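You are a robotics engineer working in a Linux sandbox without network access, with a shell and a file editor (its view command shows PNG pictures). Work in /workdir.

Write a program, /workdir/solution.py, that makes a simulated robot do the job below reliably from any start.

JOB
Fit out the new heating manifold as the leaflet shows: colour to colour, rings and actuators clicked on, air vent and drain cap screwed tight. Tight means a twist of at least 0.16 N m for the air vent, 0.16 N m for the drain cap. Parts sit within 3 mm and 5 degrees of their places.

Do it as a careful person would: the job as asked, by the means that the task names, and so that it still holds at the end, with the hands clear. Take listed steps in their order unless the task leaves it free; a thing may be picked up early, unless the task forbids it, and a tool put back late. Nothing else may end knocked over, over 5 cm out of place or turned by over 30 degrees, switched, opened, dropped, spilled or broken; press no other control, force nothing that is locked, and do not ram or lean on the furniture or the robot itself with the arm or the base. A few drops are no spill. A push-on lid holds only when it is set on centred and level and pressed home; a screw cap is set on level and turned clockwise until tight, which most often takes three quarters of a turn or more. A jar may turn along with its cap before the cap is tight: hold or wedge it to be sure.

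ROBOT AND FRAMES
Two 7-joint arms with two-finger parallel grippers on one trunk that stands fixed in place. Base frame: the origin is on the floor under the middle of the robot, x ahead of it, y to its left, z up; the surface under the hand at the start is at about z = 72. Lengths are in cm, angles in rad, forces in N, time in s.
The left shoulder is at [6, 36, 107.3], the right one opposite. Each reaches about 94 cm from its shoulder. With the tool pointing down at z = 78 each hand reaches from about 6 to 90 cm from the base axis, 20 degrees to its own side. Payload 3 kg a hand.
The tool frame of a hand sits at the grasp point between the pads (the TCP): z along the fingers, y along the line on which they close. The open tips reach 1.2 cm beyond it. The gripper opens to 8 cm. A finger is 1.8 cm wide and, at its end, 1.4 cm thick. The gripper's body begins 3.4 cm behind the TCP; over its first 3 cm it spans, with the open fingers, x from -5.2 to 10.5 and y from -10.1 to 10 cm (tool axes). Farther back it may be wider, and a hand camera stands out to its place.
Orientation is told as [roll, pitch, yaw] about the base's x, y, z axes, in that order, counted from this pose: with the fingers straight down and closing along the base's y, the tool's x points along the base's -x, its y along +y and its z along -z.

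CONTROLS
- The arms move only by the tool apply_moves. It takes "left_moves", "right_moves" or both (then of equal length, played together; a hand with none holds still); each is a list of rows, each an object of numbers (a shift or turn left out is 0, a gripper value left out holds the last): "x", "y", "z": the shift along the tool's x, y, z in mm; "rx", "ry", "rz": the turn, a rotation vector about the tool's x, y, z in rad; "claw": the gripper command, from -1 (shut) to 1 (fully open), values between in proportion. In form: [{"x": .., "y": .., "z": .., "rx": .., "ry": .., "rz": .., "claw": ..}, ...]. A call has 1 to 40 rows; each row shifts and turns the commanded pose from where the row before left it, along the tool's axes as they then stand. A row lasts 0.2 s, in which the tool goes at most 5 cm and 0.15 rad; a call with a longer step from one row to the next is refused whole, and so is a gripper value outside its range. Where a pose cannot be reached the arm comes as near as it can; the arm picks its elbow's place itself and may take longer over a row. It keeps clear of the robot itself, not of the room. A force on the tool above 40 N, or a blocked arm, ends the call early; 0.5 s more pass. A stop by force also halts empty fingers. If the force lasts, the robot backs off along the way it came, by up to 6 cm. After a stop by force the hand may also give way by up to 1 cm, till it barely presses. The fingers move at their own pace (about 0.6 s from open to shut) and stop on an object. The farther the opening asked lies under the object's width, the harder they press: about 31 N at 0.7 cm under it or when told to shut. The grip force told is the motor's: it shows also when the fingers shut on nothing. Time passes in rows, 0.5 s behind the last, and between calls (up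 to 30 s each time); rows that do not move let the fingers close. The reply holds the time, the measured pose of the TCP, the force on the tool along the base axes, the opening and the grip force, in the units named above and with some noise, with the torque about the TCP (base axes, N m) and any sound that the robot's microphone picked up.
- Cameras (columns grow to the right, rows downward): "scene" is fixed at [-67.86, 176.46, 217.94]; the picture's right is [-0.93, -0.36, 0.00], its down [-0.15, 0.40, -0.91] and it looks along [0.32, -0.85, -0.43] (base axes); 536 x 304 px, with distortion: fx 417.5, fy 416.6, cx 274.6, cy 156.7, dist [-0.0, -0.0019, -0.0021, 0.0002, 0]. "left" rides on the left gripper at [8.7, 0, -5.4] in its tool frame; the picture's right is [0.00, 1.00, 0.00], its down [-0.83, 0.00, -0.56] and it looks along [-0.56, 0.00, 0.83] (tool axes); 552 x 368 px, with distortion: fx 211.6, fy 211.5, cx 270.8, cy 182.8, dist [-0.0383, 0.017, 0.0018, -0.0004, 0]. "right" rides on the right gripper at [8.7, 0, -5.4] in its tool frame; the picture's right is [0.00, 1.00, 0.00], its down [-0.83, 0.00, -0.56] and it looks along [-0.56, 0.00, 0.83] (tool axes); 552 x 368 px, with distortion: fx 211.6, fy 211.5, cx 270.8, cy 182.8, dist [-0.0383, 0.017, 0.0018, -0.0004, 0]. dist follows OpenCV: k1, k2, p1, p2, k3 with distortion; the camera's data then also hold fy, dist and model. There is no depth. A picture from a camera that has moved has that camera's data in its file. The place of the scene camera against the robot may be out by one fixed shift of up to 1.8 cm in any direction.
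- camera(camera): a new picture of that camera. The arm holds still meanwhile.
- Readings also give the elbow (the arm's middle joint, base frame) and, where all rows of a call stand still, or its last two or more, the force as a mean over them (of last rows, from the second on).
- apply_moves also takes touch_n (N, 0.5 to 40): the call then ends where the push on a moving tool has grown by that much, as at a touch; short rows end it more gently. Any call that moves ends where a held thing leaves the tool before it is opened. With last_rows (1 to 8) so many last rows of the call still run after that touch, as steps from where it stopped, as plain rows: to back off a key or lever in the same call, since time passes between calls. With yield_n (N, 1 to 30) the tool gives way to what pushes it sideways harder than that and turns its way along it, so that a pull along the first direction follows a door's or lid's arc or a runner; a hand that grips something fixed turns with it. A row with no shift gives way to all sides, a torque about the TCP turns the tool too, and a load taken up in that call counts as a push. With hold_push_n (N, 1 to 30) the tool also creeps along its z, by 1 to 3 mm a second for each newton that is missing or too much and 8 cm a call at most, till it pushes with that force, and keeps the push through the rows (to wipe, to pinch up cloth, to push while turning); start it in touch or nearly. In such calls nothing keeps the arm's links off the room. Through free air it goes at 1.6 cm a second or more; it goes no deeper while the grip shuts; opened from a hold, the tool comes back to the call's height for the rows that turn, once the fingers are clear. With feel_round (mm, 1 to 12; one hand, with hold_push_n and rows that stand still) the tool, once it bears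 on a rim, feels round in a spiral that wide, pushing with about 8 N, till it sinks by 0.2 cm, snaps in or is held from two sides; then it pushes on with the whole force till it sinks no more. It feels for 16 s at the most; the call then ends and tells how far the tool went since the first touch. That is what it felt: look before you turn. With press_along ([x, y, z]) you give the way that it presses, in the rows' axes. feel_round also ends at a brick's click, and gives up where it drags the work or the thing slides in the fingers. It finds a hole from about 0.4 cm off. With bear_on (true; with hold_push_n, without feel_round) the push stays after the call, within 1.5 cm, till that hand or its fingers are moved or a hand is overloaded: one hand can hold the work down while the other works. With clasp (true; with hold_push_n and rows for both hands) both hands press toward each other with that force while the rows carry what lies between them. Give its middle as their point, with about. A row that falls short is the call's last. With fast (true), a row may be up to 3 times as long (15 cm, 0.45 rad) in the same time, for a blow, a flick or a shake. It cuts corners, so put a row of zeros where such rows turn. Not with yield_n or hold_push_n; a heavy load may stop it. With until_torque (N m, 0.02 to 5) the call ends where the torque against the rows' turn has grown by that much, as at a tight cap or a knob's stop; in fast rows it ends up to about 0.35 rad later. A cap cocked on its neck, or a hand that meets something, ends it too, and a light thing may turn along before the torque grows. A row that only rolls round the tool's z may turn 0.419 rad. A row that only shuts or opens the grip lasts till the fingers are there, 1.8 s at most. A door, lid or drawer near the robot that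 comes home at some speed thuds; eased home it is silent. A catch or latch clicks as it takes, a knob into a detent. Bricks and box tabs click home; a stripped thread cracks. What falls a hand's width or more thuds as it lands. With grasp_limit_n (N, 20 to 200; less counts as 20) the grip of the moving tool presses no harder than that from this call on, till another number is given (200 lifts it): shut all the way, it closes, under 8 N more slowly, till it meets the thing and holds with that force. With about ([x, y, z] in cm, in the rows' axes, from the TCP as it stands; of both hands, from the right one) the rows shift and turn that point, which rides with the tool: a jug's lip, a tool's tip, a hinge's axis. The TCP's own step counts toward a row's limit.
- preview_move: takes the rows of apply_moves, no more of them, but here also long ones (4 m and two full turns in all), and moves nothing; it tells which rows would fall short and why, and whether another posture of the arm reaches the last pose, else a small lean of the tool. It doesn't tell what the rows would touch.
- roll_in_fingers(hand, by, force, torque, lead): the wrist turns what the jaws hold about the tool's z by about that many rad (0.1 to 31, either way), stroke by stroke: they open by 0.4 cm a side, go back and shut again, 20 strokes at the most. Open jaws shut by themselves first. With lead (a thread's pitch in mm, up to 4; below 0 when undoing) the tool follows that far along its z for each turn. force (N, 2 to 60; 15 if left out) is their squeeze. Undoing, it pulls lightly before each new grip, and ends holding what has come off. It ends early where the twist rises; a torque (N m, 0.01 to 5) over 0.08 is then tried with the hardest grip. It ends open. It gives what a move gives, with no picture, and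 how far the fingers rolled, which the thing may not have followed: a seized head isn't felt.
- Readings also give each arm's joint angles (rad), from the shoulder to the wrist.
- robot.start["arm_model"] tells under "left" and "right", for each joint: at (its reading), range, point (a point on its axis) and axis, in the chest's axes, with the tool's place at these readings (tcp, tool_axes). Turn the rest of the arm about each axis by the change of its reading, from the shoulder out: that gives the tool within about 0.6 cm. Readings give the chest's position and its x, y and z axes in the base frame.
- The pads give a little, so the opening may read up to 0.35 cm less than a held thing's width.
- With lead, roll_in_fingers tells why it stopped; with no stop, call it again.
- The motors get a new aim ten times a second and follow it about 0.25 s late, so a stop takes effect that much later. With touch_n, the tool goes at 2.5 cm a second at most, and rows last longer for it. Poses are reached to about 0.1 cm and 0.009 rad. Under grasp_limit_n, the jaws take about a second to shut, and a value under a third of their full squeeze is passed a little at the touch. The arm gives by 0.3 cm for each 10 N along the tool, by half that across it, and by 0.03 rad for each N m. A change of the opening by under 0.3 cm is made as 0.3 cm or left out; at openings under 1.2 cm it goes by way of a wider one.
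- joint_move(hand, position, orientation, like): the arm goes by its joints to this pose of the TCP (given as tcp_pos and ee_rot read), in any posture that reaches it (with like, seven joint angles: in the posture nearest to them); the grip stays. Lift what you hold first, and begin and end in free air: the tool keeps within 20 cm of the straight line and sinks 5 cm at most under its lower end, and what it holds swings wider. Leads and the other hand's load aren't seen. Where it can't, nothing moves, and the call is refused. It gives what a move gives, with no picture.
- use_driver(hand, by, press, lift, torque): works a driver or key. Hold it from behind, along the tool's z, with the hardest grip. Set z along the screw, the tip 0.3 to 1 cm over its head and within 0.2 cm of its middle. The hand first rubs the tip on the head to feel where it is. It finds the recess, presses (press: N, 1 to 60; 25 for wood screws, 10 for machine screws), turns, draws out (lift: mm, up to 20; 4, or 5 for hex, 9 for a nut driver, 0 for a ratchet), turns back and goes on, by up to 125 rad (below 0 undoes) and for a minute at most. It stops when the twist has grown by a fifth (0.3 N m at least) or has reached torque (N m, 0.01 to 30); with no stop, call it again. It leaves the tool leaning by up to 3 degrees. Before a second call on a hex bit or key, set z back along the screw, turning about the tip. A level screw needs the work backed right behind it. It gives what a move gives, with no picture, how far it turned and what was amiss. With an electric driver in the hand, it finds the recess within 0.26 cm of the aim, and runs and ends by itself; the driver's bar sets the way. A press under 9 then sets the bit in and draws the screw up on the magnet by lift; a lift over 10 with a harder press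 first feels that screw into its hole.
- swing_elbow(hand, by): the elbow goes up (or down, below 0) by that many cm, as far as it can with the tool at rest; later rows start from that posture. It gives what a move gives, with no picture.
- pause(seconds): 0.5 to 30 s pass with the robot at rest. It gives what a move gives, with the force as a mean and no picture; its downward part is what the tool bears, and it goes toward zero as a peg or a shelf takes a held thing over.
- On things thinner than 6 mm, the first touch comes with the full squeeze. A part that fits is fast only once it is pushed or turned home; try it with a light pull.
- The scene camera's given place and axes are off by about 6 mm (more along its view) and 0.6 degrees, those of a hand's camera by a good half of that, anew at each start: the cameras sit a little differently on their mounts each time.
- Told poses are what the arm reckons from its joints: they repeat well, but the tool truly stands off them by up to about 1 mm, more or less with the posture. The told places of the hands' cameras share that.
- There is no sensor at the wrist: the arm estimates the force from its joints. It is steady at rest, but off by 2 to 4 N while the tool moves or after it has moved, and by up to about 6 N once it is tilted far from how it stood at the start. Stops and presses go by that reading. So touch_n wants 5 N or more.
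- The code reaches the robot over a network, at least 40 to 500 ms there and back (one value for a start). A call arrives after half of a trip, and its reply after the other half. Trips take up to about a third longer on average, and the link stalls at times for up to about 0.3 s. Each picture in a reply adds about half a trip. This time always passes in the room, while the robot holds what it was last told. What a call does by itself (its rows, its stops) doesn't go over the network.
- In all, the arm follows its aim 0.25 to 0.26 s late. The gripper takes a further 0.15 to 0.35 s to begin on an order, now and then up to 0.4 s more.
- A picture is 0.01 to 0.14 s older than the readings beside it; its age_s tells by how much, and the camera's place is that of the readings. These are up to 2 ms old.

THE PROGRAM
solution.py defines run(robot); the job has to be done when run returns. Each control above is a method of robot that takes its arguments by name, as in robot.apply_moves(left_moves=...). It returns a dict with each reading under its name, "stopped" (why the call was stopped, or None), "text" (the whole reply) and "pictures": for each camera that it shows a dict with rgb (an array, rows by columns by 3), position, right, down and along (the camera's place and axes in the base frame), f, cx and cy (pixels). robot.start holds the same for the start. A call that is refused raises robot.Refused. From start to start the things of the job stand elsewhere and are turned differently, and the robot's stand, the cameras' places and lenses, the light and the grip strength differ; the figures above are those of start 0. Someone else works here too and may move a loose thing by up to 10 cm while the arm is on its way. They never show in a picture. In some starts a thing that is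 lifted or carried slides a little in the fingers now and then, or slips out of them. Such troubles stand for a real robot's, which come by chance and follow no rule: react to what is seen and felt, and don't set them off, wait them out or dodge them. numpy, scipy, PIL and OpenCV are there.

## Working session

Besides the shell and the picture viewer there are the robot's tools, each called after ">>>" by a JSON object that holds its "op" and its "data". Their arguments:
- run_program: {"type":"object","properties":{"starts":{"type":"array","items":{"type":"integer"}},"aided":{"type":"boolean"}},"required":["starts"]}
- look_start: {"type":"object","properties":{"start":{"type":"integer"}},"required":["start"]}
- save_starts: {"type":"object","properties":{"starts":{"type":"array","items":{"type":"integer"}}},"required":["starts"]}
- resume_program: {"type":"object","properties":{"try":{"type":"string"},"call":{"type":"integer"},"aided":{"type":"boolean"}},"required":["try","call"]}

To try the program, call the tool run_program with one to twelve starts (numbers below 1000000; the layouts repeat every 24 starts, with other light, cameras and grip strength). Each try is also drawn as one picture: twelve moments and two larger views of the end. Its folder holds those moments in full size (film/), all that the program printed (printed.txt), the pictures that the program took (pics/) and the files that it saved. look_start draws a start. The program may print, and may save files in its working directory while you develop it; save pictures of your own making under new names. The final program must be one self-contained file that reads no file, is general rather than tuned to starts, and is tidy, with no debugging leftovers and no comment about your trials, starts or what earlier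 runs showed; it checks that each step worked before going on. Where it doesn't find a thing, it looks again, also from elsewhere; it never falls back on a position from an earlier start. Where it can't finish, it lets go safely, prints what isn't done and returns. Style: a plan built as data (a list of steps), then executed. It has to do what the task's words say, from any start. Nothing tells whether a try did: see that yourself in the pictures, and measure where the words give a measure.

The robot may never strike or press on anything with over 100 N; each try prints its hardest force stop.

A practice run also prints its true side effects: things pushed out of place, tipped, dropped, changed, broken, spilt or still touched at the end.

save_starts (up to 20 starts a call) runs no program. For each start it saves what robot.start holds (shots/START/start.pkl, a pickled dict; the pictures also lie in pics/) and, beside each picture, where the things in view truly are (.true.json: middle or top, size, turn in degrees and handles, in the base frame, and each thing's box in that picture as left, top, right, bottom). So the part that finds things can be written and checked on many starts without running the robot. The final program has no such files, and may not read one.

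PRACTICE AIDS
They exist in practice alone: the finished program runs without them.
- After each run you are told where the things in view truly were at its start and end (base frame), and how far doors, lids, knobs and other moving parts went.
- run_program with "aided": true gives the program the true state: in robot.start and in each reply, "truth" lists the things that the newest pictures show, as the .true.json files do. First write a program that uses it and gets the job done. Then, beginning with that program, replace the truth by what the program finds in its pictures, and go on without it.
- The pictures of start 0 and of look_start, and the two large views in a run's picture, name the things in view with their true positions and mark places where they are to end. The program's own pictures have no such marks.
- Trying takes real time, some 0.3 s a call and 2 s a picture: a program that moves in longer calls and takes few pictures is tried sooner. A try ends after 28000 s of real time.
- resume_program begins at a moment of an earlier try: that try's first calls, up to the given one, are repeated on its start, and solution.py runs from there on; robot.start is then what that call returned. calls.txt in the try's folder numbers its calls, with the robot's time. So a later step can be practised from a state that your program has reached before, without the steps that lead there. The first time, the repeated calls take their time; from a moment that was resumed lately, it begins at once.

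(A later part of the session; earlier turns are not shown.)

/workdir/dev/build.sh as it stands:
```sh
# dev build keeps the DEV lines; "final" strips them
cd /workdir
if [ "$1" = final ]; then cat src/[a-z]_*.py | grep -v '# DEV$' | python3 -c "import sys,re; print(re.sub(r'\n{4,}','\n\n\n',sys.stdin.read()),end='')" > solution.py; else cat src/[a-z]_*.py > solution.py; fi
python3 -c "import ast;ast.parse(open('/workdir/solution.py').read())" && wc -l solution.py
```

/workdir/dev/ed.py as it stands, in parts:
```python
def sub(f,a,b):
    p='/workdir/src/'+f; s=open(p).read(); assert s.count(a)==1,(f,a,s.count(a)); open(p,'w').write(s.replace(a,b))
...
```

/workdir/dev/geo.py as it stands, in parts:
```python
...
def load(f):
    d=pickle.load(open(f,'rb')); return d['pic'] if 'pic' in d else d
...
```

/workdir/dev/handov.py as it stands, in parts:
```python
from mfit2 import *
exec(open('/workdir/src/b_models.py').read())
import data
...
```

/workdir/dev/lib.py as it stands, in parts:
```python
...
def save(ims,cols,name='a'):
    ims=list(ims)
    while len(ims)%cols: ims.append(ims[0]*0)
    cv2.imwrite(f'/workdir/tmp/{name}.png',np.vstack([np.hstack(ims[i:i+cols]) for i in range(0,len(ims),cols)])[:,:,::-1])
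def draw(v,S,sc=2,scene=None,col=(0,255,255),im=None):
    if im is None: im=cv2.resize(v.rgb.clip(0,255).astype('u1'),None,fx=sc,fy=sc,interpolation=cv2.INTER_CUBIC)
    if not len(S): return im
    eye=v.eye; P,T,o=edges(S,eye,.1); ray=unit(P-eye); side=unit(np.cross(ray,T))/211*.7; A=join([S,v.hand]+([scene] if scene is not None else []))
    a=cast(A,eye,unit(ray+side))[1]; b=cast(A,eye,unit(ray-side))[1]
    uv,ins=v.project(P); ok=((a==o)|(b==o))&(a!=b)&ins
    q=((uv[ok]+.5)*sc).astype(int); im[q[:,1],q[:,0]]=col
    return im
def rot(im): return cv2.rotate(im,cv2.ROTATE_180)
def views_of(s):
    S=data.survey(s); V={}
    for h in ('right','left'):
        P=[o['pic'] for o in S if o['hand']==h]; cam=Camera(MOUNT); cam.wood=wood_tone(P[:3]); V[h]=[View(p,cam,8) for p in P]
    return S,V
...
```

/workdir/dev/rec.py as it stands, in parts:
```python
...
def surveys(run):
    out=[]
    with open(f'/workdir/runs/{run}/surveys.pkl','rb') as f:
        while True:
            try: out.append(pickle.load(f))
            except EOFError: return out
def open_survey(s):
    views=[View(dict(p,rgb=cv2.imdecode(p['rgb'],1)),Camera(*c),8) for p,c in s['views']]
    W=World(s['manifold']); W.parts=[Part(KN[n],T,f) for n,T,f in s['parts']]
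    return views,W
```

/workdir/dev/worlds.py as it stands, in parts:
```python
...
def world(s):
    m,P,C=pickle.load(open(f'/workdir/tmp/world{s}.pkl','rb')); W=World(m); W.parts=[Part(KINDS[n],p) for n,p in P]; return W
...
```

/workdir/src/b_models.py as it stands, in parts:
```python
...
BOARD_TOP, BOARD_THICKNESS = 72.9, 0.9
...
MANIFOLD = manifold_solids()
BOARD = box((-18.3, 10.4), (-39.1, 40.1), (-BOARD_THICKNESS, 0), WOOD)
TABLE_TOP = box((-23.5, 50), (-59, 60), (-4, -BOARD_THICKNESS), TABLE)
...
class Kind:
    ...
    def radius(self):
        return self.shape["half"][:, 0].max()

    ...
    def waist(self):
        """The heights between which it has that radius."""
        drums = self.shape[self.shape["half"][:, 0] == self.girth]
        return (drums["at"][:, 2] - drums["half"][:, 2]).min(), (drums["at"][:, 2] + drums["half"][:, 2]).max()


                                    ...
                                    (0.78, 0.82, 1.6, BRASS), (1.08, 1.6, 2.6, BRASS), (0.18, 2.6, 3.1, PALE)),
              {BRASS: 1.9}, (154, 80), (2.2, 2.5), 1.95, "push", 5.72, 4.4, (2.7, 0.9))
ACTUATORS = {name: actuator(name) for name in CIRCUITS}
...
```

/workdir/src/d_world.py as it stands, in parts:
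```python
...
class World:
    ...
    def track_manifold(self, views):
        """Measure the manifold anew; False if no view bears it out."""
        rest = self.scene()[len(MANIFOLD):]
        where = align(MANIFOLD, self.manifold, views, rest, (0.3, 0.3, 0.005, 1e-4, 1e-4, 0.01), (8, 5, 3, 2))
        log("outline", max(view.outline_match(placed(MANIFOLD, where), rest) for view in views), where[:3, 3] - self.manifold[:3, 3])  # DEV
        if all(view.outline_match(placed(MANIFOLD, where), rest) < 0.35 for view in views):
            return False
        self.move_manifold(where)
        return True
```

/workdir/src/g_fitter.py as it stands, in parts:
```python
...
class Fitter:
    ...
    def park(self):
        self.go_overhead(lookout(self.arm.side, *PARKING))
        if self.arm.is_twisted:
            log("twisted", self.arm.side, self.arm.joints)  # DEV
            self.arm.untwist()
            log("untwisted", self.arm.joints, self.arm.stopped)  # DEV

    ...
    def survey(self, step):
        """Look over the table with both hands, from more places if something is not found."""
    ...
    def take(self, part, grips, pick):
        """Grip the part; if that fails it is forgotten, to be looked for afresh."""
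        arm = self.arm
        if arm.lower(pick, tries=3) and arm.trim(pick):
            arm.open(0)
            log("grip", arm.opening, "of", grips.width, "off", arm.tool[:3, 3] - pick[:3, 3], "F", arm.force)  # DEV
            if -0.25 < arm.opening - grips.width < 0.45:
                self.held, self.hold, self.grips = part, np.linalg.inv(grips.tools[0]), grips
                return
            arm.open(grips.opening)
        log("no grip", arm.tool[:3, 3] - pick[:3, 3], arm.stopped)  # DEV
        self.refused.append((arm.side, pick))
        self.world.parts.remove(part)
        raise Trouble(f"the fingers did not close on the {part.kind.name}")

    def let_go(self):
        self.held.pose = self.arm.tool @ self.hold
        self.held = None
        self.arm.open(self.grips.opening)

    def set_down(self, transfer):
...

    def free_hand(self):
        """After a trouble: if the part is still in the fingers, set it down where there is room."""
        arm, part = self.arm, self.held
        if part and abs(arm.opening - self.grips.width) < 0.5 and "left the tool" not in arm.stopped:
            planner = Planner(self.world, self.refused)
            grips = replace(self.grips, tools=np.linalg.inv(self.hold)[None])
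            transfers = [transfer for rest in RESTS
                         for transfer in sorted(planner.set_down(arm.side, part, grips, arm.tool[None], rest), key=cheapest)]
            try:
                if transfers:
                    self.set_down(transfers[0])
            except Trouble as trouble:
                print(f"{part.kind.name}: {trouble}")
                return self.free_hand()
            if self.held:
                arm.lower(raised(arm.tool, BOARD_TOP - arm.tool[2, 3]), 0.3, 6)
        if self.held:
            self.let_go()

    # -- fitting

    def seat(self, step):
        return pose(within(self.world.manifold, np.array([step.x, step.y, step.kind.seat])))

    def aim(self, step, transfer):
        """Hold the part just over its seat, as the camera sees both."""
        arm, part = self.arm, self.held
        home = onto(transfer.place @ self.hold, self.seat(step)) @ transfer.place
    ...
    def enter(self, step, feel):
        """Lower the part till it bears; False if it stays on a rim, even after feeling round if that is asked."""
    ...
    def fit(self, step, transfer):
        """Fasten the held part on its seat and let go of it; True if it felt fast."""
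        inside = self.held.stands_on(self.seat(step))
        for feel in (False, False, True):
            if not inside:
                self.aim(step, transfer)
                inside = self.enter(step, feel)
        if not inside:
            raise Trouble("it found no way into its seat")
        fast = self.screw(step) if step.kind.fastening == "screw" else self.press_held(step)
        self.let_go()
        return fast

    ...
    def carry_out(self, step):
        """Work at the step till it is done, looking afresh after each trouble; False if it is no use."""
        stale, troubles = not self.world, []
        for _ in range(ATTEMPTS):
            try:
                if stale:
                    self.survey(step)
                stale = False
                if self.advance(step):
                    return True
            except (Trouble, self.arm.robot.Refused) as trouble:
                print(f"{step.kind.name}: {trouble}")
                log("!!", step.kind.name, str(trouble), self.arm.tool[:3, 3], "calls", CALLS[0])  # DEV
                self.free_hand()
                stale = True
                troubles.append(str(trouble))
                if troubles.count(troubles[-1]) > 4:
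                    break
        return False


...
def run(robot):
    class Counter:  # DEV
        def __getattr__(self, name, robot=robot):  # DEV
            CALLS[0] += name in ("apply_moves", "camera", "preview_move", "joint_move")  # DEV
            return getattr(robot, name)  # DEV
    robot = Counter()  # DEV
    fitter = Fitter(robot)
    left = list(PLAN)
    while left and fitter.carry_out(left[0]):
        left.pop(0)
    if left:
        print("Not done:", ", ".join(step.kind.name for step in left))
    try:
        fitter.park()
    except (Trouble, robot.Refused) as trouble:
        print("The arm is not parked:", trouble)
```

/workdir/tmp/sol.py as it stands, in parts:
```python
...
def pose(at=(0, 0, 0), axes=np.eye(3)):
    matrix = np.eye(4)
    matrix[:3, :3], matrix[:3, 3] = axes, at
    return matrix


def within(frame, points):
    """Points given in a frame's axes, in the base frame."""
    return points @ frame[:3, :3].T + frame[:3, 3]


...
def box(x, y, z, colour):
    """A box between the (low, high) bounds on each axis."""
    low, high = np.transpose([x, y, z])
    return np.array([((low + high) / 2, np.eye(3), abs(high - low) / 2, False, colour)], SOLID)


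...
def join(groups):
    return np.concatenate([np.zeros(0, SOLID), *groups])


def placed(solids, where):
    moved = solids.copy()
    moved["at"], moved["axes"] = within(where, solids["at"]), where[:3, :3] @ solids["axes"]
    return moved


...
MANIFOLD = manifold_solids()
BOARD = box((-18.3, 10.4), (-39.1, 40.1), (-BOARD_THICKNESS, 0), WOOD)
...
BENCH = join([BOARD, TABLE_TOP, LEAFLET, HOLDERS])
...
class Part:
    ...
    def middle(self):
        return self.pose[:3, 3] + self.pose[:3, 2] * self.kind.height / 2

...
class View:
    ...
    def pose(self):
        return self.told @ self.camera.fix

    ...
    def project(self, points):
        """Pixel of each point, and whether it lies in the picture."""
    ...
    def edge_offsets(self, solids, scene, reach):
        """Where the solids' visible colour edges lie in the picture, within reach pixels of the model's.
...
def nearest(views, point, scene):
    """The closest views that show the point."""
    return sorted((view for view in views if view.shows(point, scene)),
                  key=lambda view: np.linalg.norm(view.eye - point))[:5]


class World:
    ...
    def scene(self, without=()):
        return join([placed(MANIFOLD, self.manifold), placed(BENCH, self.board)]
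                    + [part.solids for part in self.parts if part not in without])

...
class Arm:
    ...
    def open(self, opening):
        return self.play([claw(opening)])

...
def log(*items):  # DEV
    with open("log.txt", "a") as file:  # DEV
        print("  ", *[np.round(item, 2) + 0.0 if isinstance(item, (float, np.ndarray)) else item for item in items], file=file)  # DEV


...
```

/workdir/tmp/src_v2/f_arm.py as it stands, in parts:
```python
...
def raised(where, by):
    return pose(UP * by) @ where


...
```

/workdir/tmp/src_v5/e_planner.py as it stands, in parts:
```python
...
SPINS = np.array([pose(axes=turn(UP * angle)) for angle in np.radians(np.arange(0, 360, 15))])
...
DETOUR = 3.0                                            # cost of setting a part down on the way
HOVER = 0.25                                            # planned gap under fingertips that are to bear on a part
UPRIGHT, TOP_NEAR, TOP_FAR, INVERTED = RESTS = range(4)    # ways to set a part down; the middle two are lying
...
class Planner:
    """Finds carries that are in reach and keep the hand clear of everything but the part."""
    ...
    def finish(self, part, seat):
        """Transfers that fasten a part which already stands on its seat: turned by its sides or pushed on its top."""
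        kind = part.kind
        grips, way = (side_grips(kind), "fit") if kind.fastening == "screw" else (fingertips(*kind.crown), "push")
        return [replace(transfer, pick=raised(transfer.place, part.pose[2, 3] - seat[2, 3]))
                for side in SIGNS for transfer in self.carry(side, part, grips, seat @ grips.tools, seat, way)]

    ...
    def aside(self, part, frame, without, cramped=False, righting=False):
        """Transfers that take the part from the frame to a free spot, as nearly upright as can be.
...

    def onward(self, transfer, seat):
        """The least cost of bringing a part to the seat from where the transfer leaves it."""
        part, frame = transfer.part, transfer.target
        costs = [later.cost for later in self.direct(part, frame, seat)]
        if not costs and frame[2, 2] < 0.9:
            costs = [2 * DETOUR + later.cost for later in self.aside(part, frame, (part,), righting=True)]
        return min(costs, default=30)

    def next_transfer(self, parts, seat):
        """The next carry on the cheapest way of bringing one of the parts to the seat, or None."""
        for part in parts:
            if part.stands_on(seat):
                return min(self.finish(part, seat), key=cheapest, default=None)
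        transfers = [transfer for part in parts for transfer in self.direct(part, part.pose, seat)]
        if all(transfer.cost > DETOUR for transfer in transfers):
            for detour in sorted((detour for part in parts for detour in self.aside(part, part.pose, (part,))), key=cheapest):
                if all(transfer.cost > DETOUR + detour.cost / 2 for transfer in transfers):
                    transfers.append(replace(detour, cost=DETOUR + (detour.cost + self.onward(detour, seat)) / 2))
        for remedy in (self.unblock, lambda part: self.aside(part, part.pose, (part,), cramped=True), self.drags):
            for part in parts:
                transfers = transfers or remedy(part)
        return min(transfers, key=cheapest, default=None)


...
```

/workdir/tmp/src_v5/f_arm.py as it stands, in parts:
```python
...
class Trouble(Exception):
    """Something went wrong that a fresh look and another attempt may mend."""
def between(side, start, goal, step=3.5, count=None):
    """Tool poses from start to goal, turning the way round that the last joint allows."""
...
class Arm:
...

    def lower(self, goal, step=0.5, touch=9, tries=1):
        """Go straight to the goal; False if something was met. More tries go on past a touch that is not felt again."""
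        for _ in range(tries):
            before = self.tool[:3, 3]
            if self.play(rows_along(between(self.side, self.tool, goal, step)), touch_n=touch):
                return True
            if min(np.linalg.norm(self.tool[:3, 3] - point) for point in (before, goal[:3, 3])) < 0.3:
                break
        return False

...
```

```bash
cd /workdir/dev && export OMP_NUM_THREADS=1 && cat worlds.py; cat t2.py; python3 - <<'E'
from worlds import *
for s in [0,25,2,3,4,5,6,7,8,9,34,11,12,13,14,15,16,17,18,19]:
    W=world(s); out=[]
    for p in W.parts:
        if p.tilt>.1:
            l=within(np.linalg.inv(W.board),p.middle)-BOARD['at'][0]; m=(BOARD['half'][0,:2]-abs(l[:2])).min()
            if m<2: out.append(f"{p.kind.name} {p.middle.round(1)} m {m:.2f} ax {p.pose[:3,2].round(1)} {p.at_rest}")
    print(s,W.board[1,3].round(1),out)
E
```

```text
from lib import *
KINDS={k.name:k for k in [CAP,VENT,METER,RING,INSERT,RED_DIAL,BLUE_DIAL,*ACTUATORS.values()]}
def world(s):
    m,P,C=pickle.load(open(f'/workdir/tmp/world{s}.pkl','rb')); W=World(m); W.parts=[Part(KINDS[n],p) for n,p in P]; return W
if __name__=='__main__':
    for s in data.STARTS:
        W=world(s); out=[]
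        for p in W.parts:
            m=p.middle; sh=np.array([6,36*np.sign(m[1]-0)]); v=m[:2]-sh; r=np.linalg.norm(v); a=p.pose[:3,2]
            rel=np.degrees((math.atan2(a[1],a[0])-math.atan2(v[1],v[0])+np.pi)%(2*np.pi)-np.pi)
            if p.tilt>.1: out.append('%s r%.0f z%.1f t%.0f h%.0f'%(p.kind.name.split()[-1][:4],r,m[2],np.degrees(p.tilt),rel))
            elif r>83: out.append('%s r%.0f z%.1f'%(p.kind.name.split()[-1][:4].upper(),r,m[2]))
        print(s,W.manifold[:2,3].round(1),'; '.join(out))
from lib import *
from lab import truths
ALL=[CAP,VENT]+[METER]*4+[RING]*4+[INSERT]*4+list(ACTUATORS.values())+[RED_DIAL,BLUE_DIAL]
def build(s):
    S,V=views_of(s); m=spot_manifold(V['right'][:3]); ms=[calibrate(m,V[h]) for h in V]
    W=World(ms[0]); W.search(ALL,V["right"]+V["left"]); n=len(W.parts)
    for st in PLAN:
        W.search_seat(st.kind,pose(W.point(st.x,st.y,st.kind.seat)),V["right"]+V["left"])
        if len(W.parts)>n: p=W.parts.pop(); print("   FALSE SEAT",st.kind.name,st.y,np.round(p.score,2))
    return S,V,W
def report(S,W,verbose=False):
    T=truths(S); errs=[]
    for t in T:
        c=[p for p in W.parts if p.kind.name==t['name']]
        if not c: print('   MISSING',t['name'],t['centre']); continue
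        p=min(c,key=lambda p:np.linalg.norm(p.middle-t['centre'])); e=p.middle-t['centre']; r=Part(p.kind,p.raw); errs.append(np.linalg.norm(e[:2]))
        if verbose or np.linalg.norm(e)>.25 or abs(np.degrees(p.tilt)-t['tilt'])>3: print('  ',t['name'],t['centre'],t['tilt'],'err',e.round(2),'tilt %.0f raw %.0f dz %.2f'%(np.degrees(p.tilt),np.degrees(r.tilt),r.middle[2]-t['centre'][2]),np.round(p.score,2))
    for p in W.parts:
        if not any(t['name']==p.kind.name and np.linalg.norm(p.middle-t['centre'])<1 for t in T): print('   (no truth)',p.kind.name,p.middle.round(1),'tilt %.0f'%np.degrees(p.tilt),np.round(p.score,2))
    print('   n',len(W.parts),'xy err med %.2f max %.2f'%(np.median(errs),max(errs)),'min share %.2f'%min(p.score[1] for p in W.parts))
if __name__=='__main__':
    ims=[]
    for s in map(int,sys.argv[1:]):
        t=time.time(); S,V,W=build(s); print(s,'%.0fs'%(time.time()-t)); report(S,W); sys.stdout.flush()
        pickle.dump((W.manifold,[(p.kind.name,p.pose) for p in W.parts],{h:V[h][0].camera for h in V}),open(f'/workdir/tmp/world{s}.pkl','wb'))
0 -5.5 ['locking ring [90.2 26.1 73.1] m -1.06 ax [0.2 0.  1. ] False']
25 -0.5 ['locking ring [90.2 25.1 73.2] m -1.02 ax [ 0.2 -0.   1. ] False']
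2 4.6 ['yellow actuator [ 62.  -11.7  74.8] m 1.49 ax [0.5 0.9 0. ] False', 'green actuator [ 85.  -34.7  74.8] m -0.15 ax [-1.  -0.1  0. ] False']
3 4.5 ['blue actuator [ 69.6 -33.2  74.8] m 1.40 ax [-0.6  0.8  0. ] False', 'yellow actuator [ 62.  -28.4  74.8] m 1.56 ax [0. 1. 0.] False']
4 -0.5 ['red actuator [ 77.7 -39.7  74.9] m -0.04 ax [ 1. -0.  0.] False', 'valve insert [90.7 26.4 73.1] m -1.48 ax [1.  0.  0.2] False']
5 -0.5 []
6 4.5 ['red actuator [ 77.7 -33.4  74.8] m 1.21 ax [0.7 0.7 0. ] False', 'yellow actuator [ 61.2 -24.6  74.8] m 0.66 ax [ 0.9 -0.4  0. ] False']
7 -5.5 []
8 -5.5 []
9 -0.6 ['red thermometer [75.7 42.2 73.8] m -2.69 ax [-0.1  1.   0. ] False']
34 -0.5 ['yellow actuator [ 61.1 -31.6  74.8] m 0.51 ax [ 0.5 -0.8  0. ] False', 'valve insert [90.5 29.3 73.1] m -1.28 ax [ 1.  -0.   0.2] False']
11 -0.5 ['blue actuator [ 70.6 -39.3  74.8] m 0.28 ax [ 1.  -0.1  0. ] False', 'valve insert [92.2 28.5 73.1] m -3.06 ax [0.4 0.9 0.2] False']
12 9.4 ['yellow actuator [ 62.2 -27.4  74.8] m 1.63 ax [ 0.2 -1.   0. ] False']
13 4.6 ['red actuator [ 79.3 -33.8  74.8] m 0.70 ax [ 0.5 -0.9  0. ] False', 'red thermometer [83.7 45.3 73.5] m -0.60 ax [-0.1 -0.4  0.9] False']
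14 -0.5 ['blue actuator [ 79.1 -44.3  73.9] m -4.71 ax [-0.8  0.6  0. ] False']
15 4.5 ['yellow actuator [ 61.2 -33.2  74.8] m 0.73 ax [-0.3  1.   0. ] False', 'red thermometer [78.2 46.5 73.8] m -1.90 ax [-0.1  1.   0. ] False']
16 -5.4 ['blue actuator [ 71.  -43.5  74.8] m 0.99 ax [-0.1  1.   0. ] False', 'valve insert [92.7 24.3 73.1] m -3.49 ax [ 0.3 -0.9  0.2] False']
17 4.4 ['green actuator [ 84.6 -32.8  74.8] m 1.82 ax [-0.5  0.9  0. ] False', 'red actuator [ 75.4 -34.2  74.8] m 0.42 ax [ 0.3 -0.9  0. ] False', 'yellow actuator [ 61.6 -23.3  74.8] m 1.09 ax [-0.3 -1.   0. ] False']
18 -0.5 []
19 -5.5 ['blue actuator [ 71.9 -43.7  74.8] m 0.98 ax [ 0.6 -0.8  0. ] False']
```

```bash
cd /workdir/dev && export OMP_NUM_THREADS=1 && python3 - <<'E'
from rec import *
import collections
for run in ('024_start41','024_start42','024_start39'):
    views,W=open_survey(surveys(run)[0]); acc=collections.defaultdict(list)
    B=placed(BOARD,W.board); rest=join([placed(MANIFOLD,W.board),placed(BENCH[1:],W.board)])
    for v in views:
        f=v.edge_offsets(B,rest,8); L=within(np.linalg.inv(W.board),f[:,:3])
        for l,row in zip(L,f):
            if row[7]<.3: continue
            for ax,val in ((0,-18.3),(0,10.4),(1,-39.1),(1,40.1)):
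                if abs(l[ax]-val)<.01 and abs(row[3+ax])>5: acc[(ax,val,round(l[2],1))].append(row[6]/row[3+ax])
    print(run,W.board[:2,3].round(2),[(k[1],float(k[2]),len(x),round(float(np.median(x)),2)) for k,x in sorted(acc.items()) if len(x)>8])
S,V=views_of(2); from worlds import world
W=world(2); C=pickle.load(open('/workdir/tmp/world2.pkl','rb'))[2]
p=[p for p in W.parts if p.kind.name=='green actuator'][0]
for v in V['right']: v.camera=C['right']
ims=[]
for v in nearest(V['right'],p.middle,W.scene([p]))[:3]:
    im=draw(v,placed(BOARD,W.board),3,join([q.solids for q in W.parts])); c=(v.project(p.middle)[0]*3).astype(int); im=np.pad(im,((180,180),(180,180),(0,0))); ims.append(rot(im[c[1]:c[1]+360,c[0]:c[0]+360]))
save(ims,3)
E
```

```text
024_start41 [78.82  4.56] [(-18.3, -0.9, 173, 0.21), (-18.3, 0.0, 259, 0.11), (10.4, -0.9, 26, -0.28), (10.4, 0.0, 192, -0.27), (-39.1, -0.9, 86, -0.33), (-39.1, 0.0, 144, -0.37), (40.1, -0.9, 47, 0.24), (40.1, 0.0, 209, 0.26)]
024_start42 [78.76 -0.43] [(-18.3, -0.9, 172, 0.24), (-18.3, 0.0, 264, 0.14), (10.4, -0.9, 16, -0.18), (10.4, 0.0, 191, -0.26), (-39.1, -0.9, 95, -0.46), (-39.1, 0.0, 167, -0.37), (40.1, -0.9, 75, 0.07), (40.1, 0.0, 180, 0.19)]
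024_start39 [78.81  4.62] [(-18.3, -0.9, 166, 0.22), (-18.3, -0.0, 261, 0.13), (10.4, -0.9, 27, -0.2), (10.4, -0.0, 193, -0.28), (-39.1, -0.9, 89, -0.34), (-39.1, -0.0, 163, -0.38), (40.1, -0.9, 49, 0.18), (40.1, -0.0, 223, 0.19)]
```

View /workdir/tmp/a.png

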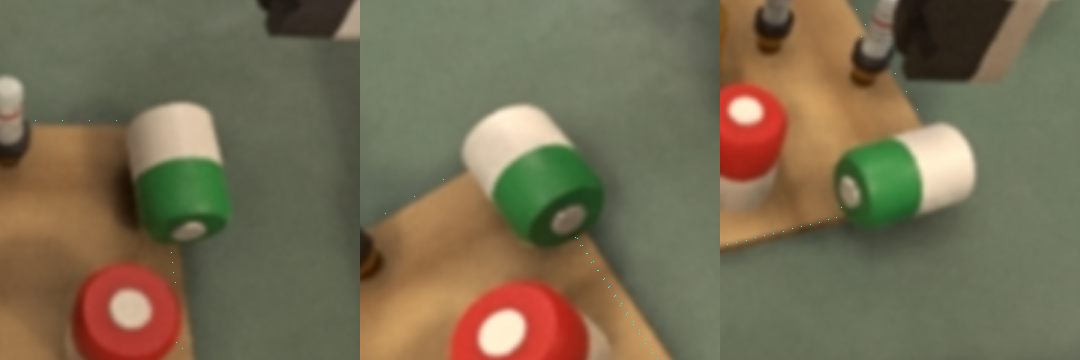

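```bash
cd /workdir/dev && export OMP_NUM_THREADS=1 && sed -i 's/arm\.lower(/arm.ease_to(/g; s/def lower(self/def ease_to(self/' ../src/f_arm.py ../src/g_fitter.py tail_flip.py && python3 - <<'E'
from ed import *
sub('b_models.py','box((-18.3, 10.4), (-39.1, 40.1),','box((-18.15, 10.15), (-39.45, 40.35),')
sub('b_models.py','''        """The heights between which it has that radius."""
        drums = self.shape[self.shape["half"][:, 0] == self.girth]''','''        """The heights between which it has about that radius."""
        shares = self.shape["half"][:, 0] / self.girth
        drums = self.shape[(shares > 0.94) & (shares <= 1)]''')
sub('b_models.py','5.72, 4.4, (2.7, 0.9))','5.72, 4.4, (2.6, 0.9))')
sub('d_world.py','(0.3, 0.3, 0.005, 1e-4, 1e-4, 0.01)','(0.3, 0.3, 1e-4, 1e-4, 1e-4, 0.01)')
sub('d_world.py','rest) < 0.35 for view in views','rest) < 0.45 for view in views')
sub('e_planner.py','''    def onward(self, transfer, seat):''','''    def secure(self):
        """Transfers that bring in parts which lie so near the board's edge that a jolt could roll them off."""
        ground = self.world.ground
        return [transfer for part in self.world.parts
                if abs(part.pose[2, 2]) < 0.05 and ground(part.middle + BRINK * SPINS[:, :3, 0]).min() < ground(part.middle)
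                for transfer in self.aside(part, part.pose, (part,))]

    def onward(self, transfer, seat):''')
sub('e_planner.py','''                return min(self.finish(part, seat), key=cheapest, default=None)
''','''                return min(self.finish(part, seat), key=cheapest, default=None)
        urgent = self.secure()
        if urgent:
            return min(urgent, key=cheapest)
''')
sub('e_planner.py','''HOVER = 0.25 ''','''BRINK = 1.0                                             # a part that lies this near the board's edge is not safe
HOVER = 0.25 ''')
between('g_fitter.py','    def free_hand(self):','    # -- fitting','''    def free_hand(self, carries=2):
        """After a trouble: set down what is still in the fingers, where there is room or else right here."""
        arm, part = self.arm, self.held
        if part and abs(arm.opening - self.grips.width) < 0.5 and "left the tool" not in arm.stopped:
            planner = Planner(self.world, self.refused)
            grips = replace(self.grips, tools=np.linalg.inv(self.hold)[None])
            transfers = [transfer for rest in RESTS
                         for transfer in sorted(planner.set_down(arm.side, part, grips, arm.tool[None], rest), key=cheapest)]
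            try:
                if transfers and carries > 0 and not self.is_caught():
                    self.set_down(transfers[0])
                else:
                    arm.ease_to(raised(arm.tool, BOARD_TOP - arm.tool[2, 3]), 0.3, 6, tries=3)
            except Trouble as trouble:
                print(f"{part.kind.name}: {trouble}")
                self.free_hand(carries - 1)
        if self.held:
            self.let_go()

''')
sub('g_fitter.py','''    def let_go(self):''','''    def is_caught(self):
        """Lift the held part gently; True if something holds it back."""
        arm, start = self.arm, self.arm.tool
        return not any(arm.ease_to(raised(start, 1), 0.2, 6) for _ in range(2)) and arm.tool[2, 3] < start[2, 3] + 0.3

    def let_go(self):''')
sub('g_fitter.py','inside = self.enter(step, feel)','inside = self.enter(step, feel) or self.is_caught()')
sub('g_fitter.py','''        arm.ease_to(raised(pick, 0.6))
''','''        if not arm.ease_to(raised(pick, 0.6), tries=3):
            self.refused.append((arm.side, pick))
            raise Trouble(f"something is in the way of sliding the {transfer.part.kind.name}")
''')
sub('g_fitter.py','''                if stale:
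                    self.survey(step)''','''                if stale:
                    self.free_hand()
                    self.survey(step)''')
sub('g_fitter.py','''                self.free_hand()
                stale = True''','''                stale = True''')
sub('g_fitter.py','''    try:
        fitter.park()''','''    try:
        fitter.free_hand()
        fitter.park()''')
E
cat ed.py; grep -n "free_hand\|# -- fitting" ../src/g_fitter.py; bash t2all.sh
```

```text
def sub(f,a,b):
    p='/workdir/src/'+f; s=open(p).read(); assert s.count(a)==1,(f,a,s.count(a)); open(p,'w').write(s.replace(a,b))
def between(f,a,b,new):
    """Replace from the start of a up to the start of b."""
    p='/workdir/src/'+f; s=open(p).read(); assert s.count(a)==1,(f,a,s.count(a)); i=s.index(a); j=s.index(b,i) if b else len(s); open(p,'w').write(s[:i]+new+s[j:])
245:    def free_hand(self, carries=2):
260:                self.free_hand(carries - 1)
264:    # -- fitting
431:                    self.free_hand()
460:        fitter.free_hand()
Still running in the background as job /tmp/bash_jobs.1000/2e0c4b6c3780 (pid 2409).
```

```bash
cd /workdir && python3 - <<'E'
import glob,re
for f in sorted(glob.glob('runs/024*/log.txt')):
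    cur=None; out={}
    for l in open(f):
        l=l.strip()
        if l.startswith('>>'): cur=l.split()[2]+' '+l[l.find('lean')+5:].split()[1]
        if l.startswith('stroke'):
            w=l.split(); out.setdefault(cur,[]).append(w[8]+('!' if 'True' in l else ''))
    for k,v in out.items(): print(f[14:16],k,' '.join(v))
E
```

```text
36 cap 0.26 -0.02 -0.01 -0.03 0.03 0.03 0.07 -0.01 -0.03 0.28 0.23 -0.06!
36 vent 30.0 0.05 0.01 -0.03 -0.04 -0.01 0.03 0.03 0.03 0.04! -0.03! -0.11!
37 cap 0.26 0.09 0.0 0.02 0.0 0.09 0.12 0.0 0.06 0.29 -0.09! -0.15!
37 vent 22.5 0.03 0.06 0.04 -0.07 -0.07 -0.08 -0.04 0.02 0.08! -0.06! -0.17!
38 cap 7.5 0.11 -0.03 -0.03 -0.03 0.04 0.01 0.04 -0.16 0.2 0.29 0.11 -0.06!
38 vent 7.5 0.0 0.02 0.07 0.13 -0.07 0.01 0.02 -0.02 0.05 0.28 0.29 -0.17!
39 cap 0.26 0.01 0.02 0.0 0.02 0.02 0.06 -0.04 0.07 0.24 0.04! 0.22
39 vent 22.5 0.05 0.04 0.03 -0.03 0.07 -0.03 0.02 0.0 0.18 0.0 -0.01 -0.09! 0.14 0.25 -0.17!
40 cap 0.26 -0.01 0.1 0.0 0.02 0.03 0.02 0.01 0.0 0.3 -0.09! 0.21
40 vent 7.5 0.02 0.0 -0.01 0.04 0.03 0.0 0.03 -0.05 0.38 -0.27! 0.01!
41 cap 0.26 -0.02 -0.1 0.07 -0.25 -0.01 0.18 0.03 0.1 0.23 0.25 0.12 0.17 -0.04! 0.2 0.23
41 vent 22.5 0.05 0.13 0.04 0.1 0.02 -0.03 -0.02 0.03 0.45 0.29 0.04!
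42 cap 0.26 -0.05 -0.03 0.01 0.13 -0.01 0.08 0.06 -0.07 0.59 -0.02! -0.04!
43 cap 0.26 0.08 -0.02 0.02 -0.02 0.01 0.02 0.02 -0.06 0.39 0.21 0.43
43 vent 7.5 -0.03 -0.03 0.06 -0.13 -0.02 -0.16 -0.02 -0.06 0.05 -0.25! -0.01! -0.13!
48 cap 0.26 0.0 0.05 0.01 0.0 -0.15 0.03 0.01 0.0 0.18 -0.22! -0.07! -0.18!
48 vent 7.5 -0.08 -0.03 -0.01 0.09 0.07 -0.02 -0.03 0.02 0.05! -0.06! -0.17!
49 cap 0.26 -0.03 -0.02 -0.12 0.01 0.04 0.01 -0.03 -0.01 0.22 0.29 0.34
49 vent 15.0 0.01 0.02 0.0 0.03 0.0 -0.01 -0.02 -0.09 -0.01 0.27 -0.15! 0.32
54 cap 0.26 0.11 0.07 0.01 0.01 0.02 0.0 0.0 -0.01 0.19 -0.09! -0.06!
54 vent 22.5 0.02 -0.04 0.05 0.0 -0.04 0.05 0.03 0.05 0.37 0.44 0.44
57 cap 7.5 0.01 0.1 -0.03 0.0 -0.07 -0.16 0.16 -0.01 0.3 0.16 0.02! -0.05!
57 vent 15.0 -0.11 -0.03 -0.05 0.06 0.02 -0.02 -0.14 -0.12 0.09 0.08 0.02! -0.08! 0.01!
```

```bash
tail -n +11 /tmp/bash_jobs.1000/2e0c4b6c3780/stdout | cut -c1-150 | tr -s ' ' | head -70; cd /workdir/dev; export OMP_NUM_THREADS=1; (python3 t5.py 0 25 2 3 4 5 6 7 8 9 > ../tmp/o1 2>&1 & sleep 2; python3 t5.py 34 11 12 13 14 15 16 17 18 19 > ../tmp/o2 2>&1; wait); cat ../tmp/o1 ../tmp/o2 | grep "transfers\|NONE\|LOOP\|Error" | tr '\n' ';'
```

```text
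0 66s
 locking ring [90.3, 26.1, 73.3] 20 err [-0.08 -0.04 -0.24] tilt 12 raw 12 dz -0.24 [5.94 0.87]
 n 20 xy err med 0.07 max 0.17 min share 0.59
3 74s
 n 20 xy err med 0.11 max 0.16 min share 0.62
4 80s
 n 20 xy err med 0.11 max 0.21 min share 0.61
7 71s
 n 20 xy err med 0.06 max 0.11 min share 0.58
9 78s
 n 20 xy err med 0.14 max 0.20 min share 0.56
11 75s
 n 20 xy err med 0.04 max 0.15 min share 0.58
2 70s
 n 20 xy err med 0.06 max 0.14 min share 0.52
5 71s
 n 20 xy err med 0.09 max 0.13 min share 0.60
6 74s
 n 20 xy err med 0.05 max 0.11 min share 0.56
8 76s
 n 20 xy err med 0.05 max 0.10 min share 0.55
13 66s
 n 20 xy err med 0.07 max 0.17 min share 0.56
15 70s
 n 20 xy err med 0.04 max 0.11 min share 0.53
16 81s
 n 20 xy err med 0.08 max 0.16 min share 0.55
17 71s
 n 20 xy err med 0.05 max 0.13 min share 0.63
25 71s
 n 20 xy err med 0.05 max 0.15 min share 0.53
34 75s
 n 20 xy err med 0.05 max 0.14 min share 0.56
12 75s
 n 20 xy err med 0.11 max 0.15 min share 0.51
14 72s
 n 20 xy err med 0.06 max 0.13 min share 0.57
18 74s
 n 20 xy err med 0.05 max 0.10 min share 0.52
19 75s
 n 20 xy err med 0.05 max 0.13 min share 0.57
0 transfers 27 34s;25 transfers 25 34s;2 transfers 23 24s;3 transfers 22 22s;4 transfers 30 38s;5 transfers 26 30s;6 transfers 26 28s;7 transfers 25 30s;8 transfers 25 23s;9 transfers 27 26s;34 transfers 28 38s;11 transfers 29 41s;12 transfers 24 38s;13 transfers 22 19s;14 transfers 24 23s;15 transfers 24 20s;16 transfers 28 39s;17 transfers 26 36s;18 transfers 26 27s;19 transfers 28 37s;
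```

```bash
cd /workdir/dev; export OMP_NUM_THREADS=1; (python3 t5.py v 2 4 17 6 > ../tmp/o1 2>&1 & sleep 2; python3 t5.py v 34 11 15 16 19 > ../tmp/o2 2>&1; wait); cat ../tmp/o1 ../tmp/o2 | grep "transfers\|actuator . to\|drain cap" | cut -c1-130; cd ..; bash dev/build.sh
```

```text
   green actuator r to [66. -0.] t0 c9.9 pick l38 sp8.9 place l53 sp10.2 roll 1.4 w3.7 z2.4
   drain cap r SEAT c1.2 pick l0 sp13.1 place l0 sp6.4 roll 1.7 w2.7 z1.6
   yellow actuator l to [ 63. -11.] t0 c7.4 pick l37 sp6.9 place l53 sp12.1 roll 1.5 w3.7 z1.8
2 transfers 23 23s
   red actuator r to [ 68. -36.] t90 c2.7 pick l8 sp3.8 place l8 sp23.8 roll 3.1 w3.7 z4.2
   drain cap r SEAT c0.8 pick l7 sp2.9 place l8 sp7.4 roll 1.8 w2.7 z1.6
   red actuator r to [ 70. -36.] t0 c7.6 pick l37 sp28.5 place l53 sp7.7 roll 1.1 w3.7 z4.4
   yellow actuator r to [ 67. -17.] t0 c7.0 pick l38 sp4.7 place l53 sp19.1 roll 1.5 w3.7 z2.4
4 transfers 30 39s
   red actuator r to [ 77. -31.] t0 c5.2 pick l37 sp4.0 place l53 sp12.9 roll 1.5 w3.7 z4.4
   yellow actuator r to [ 67. -12.] t0 c9.4 pick l37 sp26.2 place l53 sp17.9 roll 1.5 w3.7 z3.4
   drain cap r SEAT c2.4 pick l8 sp14.5 place l8 sp6.0 roll 1.8 w2.7 z1.6
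   green actuator r to [ 71. -28.] t0 c6.5 pick l38 sp5.0 place l53 sp6.0 roll 1.1 w3.7 z4.2
17 transfers 26 40s
   yellow actuator r to [63.  7.] t0 c7.3 pick l37 sp11.4 place l53 sp14.6 roll -1.5 w3.7 z2.7
   drain cap r SEAT c0.8 pick l8 sp14.9 place l8 sp6.7 roll 1.7 w2.7 z1.6
   red actuator r to [ 70. -11.] t90 c6.1 pick l8 sp4.7 place l8 sp17.4 roll 3.1 w3.7 z4.2
6 transfers 26 31s
   yellow actuator r to [66. -5.] t0 c6.1 pick l37 sp15.5 place l53 sp13.0 roll 1.4 w3.7 z4.4
   drain cap r SEAT c0.7 pick l0 sp17.8 place l0 sp8.0 roll 1.8 w2.7 z1.6
   red actuator r to [ 70. -16.] t90 c6.1 pick l8 sp3.7 place l7 sp19.0 roll 3.1 w3.7 z4.2
34 transfers 28 32s
   blue actuator r to [ 71. -36.] t0 c7.9 pick l37 sp1.1 place l53 sp14.5 roll -1.3 w3.7 z2.4
   drain cap r SEAT c0.6 pick l0 sp11.9 place l0 sp8.1 roll 1.8 w2.7 z1.6
   green actuator r to [ 77. -31.] t0 c6.3 pick l37 sp8.0 place l53 sp5.0 roll 1.2 w3.7 z4.2
11 transfers 29 42s
   yellow actuator r to [ 67. -11.] t0 c5.0 pick l52 sp22.8 place l38 sp21.3 roll 0.9 w3.7 z4.5
   drain cap r SEAT c0.7 pick l0 sp13.4 place l0 sp6.4 roll 1.7 w2.7 z1.6
15 transfers 24 23s
   drain cap r SEAT c0.6 pick l0 sp16.3 place l0 sp9.4 roll 1.9 w2.7 z1.6
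   red actuator r to [69.  1.] t90 c6.2 pick l0 sp6.4 place l0 sp11.1 roll 0.0 w3.7 z4.1
   yellow actuator r to [63. 11.] t0 c8.0 pick l37 sp7.4 place l53 sp12.6 roll -1.5 w3.7 z1.8
16 transfers 28 42s
   drain cap r to [ 74. -33.] t0 c5.2 pick l0 sp8.1 place l0 sp11.3 roll 1.3 w2.7 z2.0
   drain cap r SEAT c0.5 pick l0 sp11.1 place l0 sp9.5 roll 1.9 w2.7 z1.6
   yellow actuator r to [ 74. -35.] t0 c6.6 pick l37 sp27.7 place l53 sp4.0 roll 1.1 w3.7 z4.4
   green actuator r to [ 69. -10.] t90 c6.6 pick l0 sp0.8 place l0 sp15.6 roll 0.0 w3.7 z4.1
19 transfers 28 40s
1715 solution.py
```

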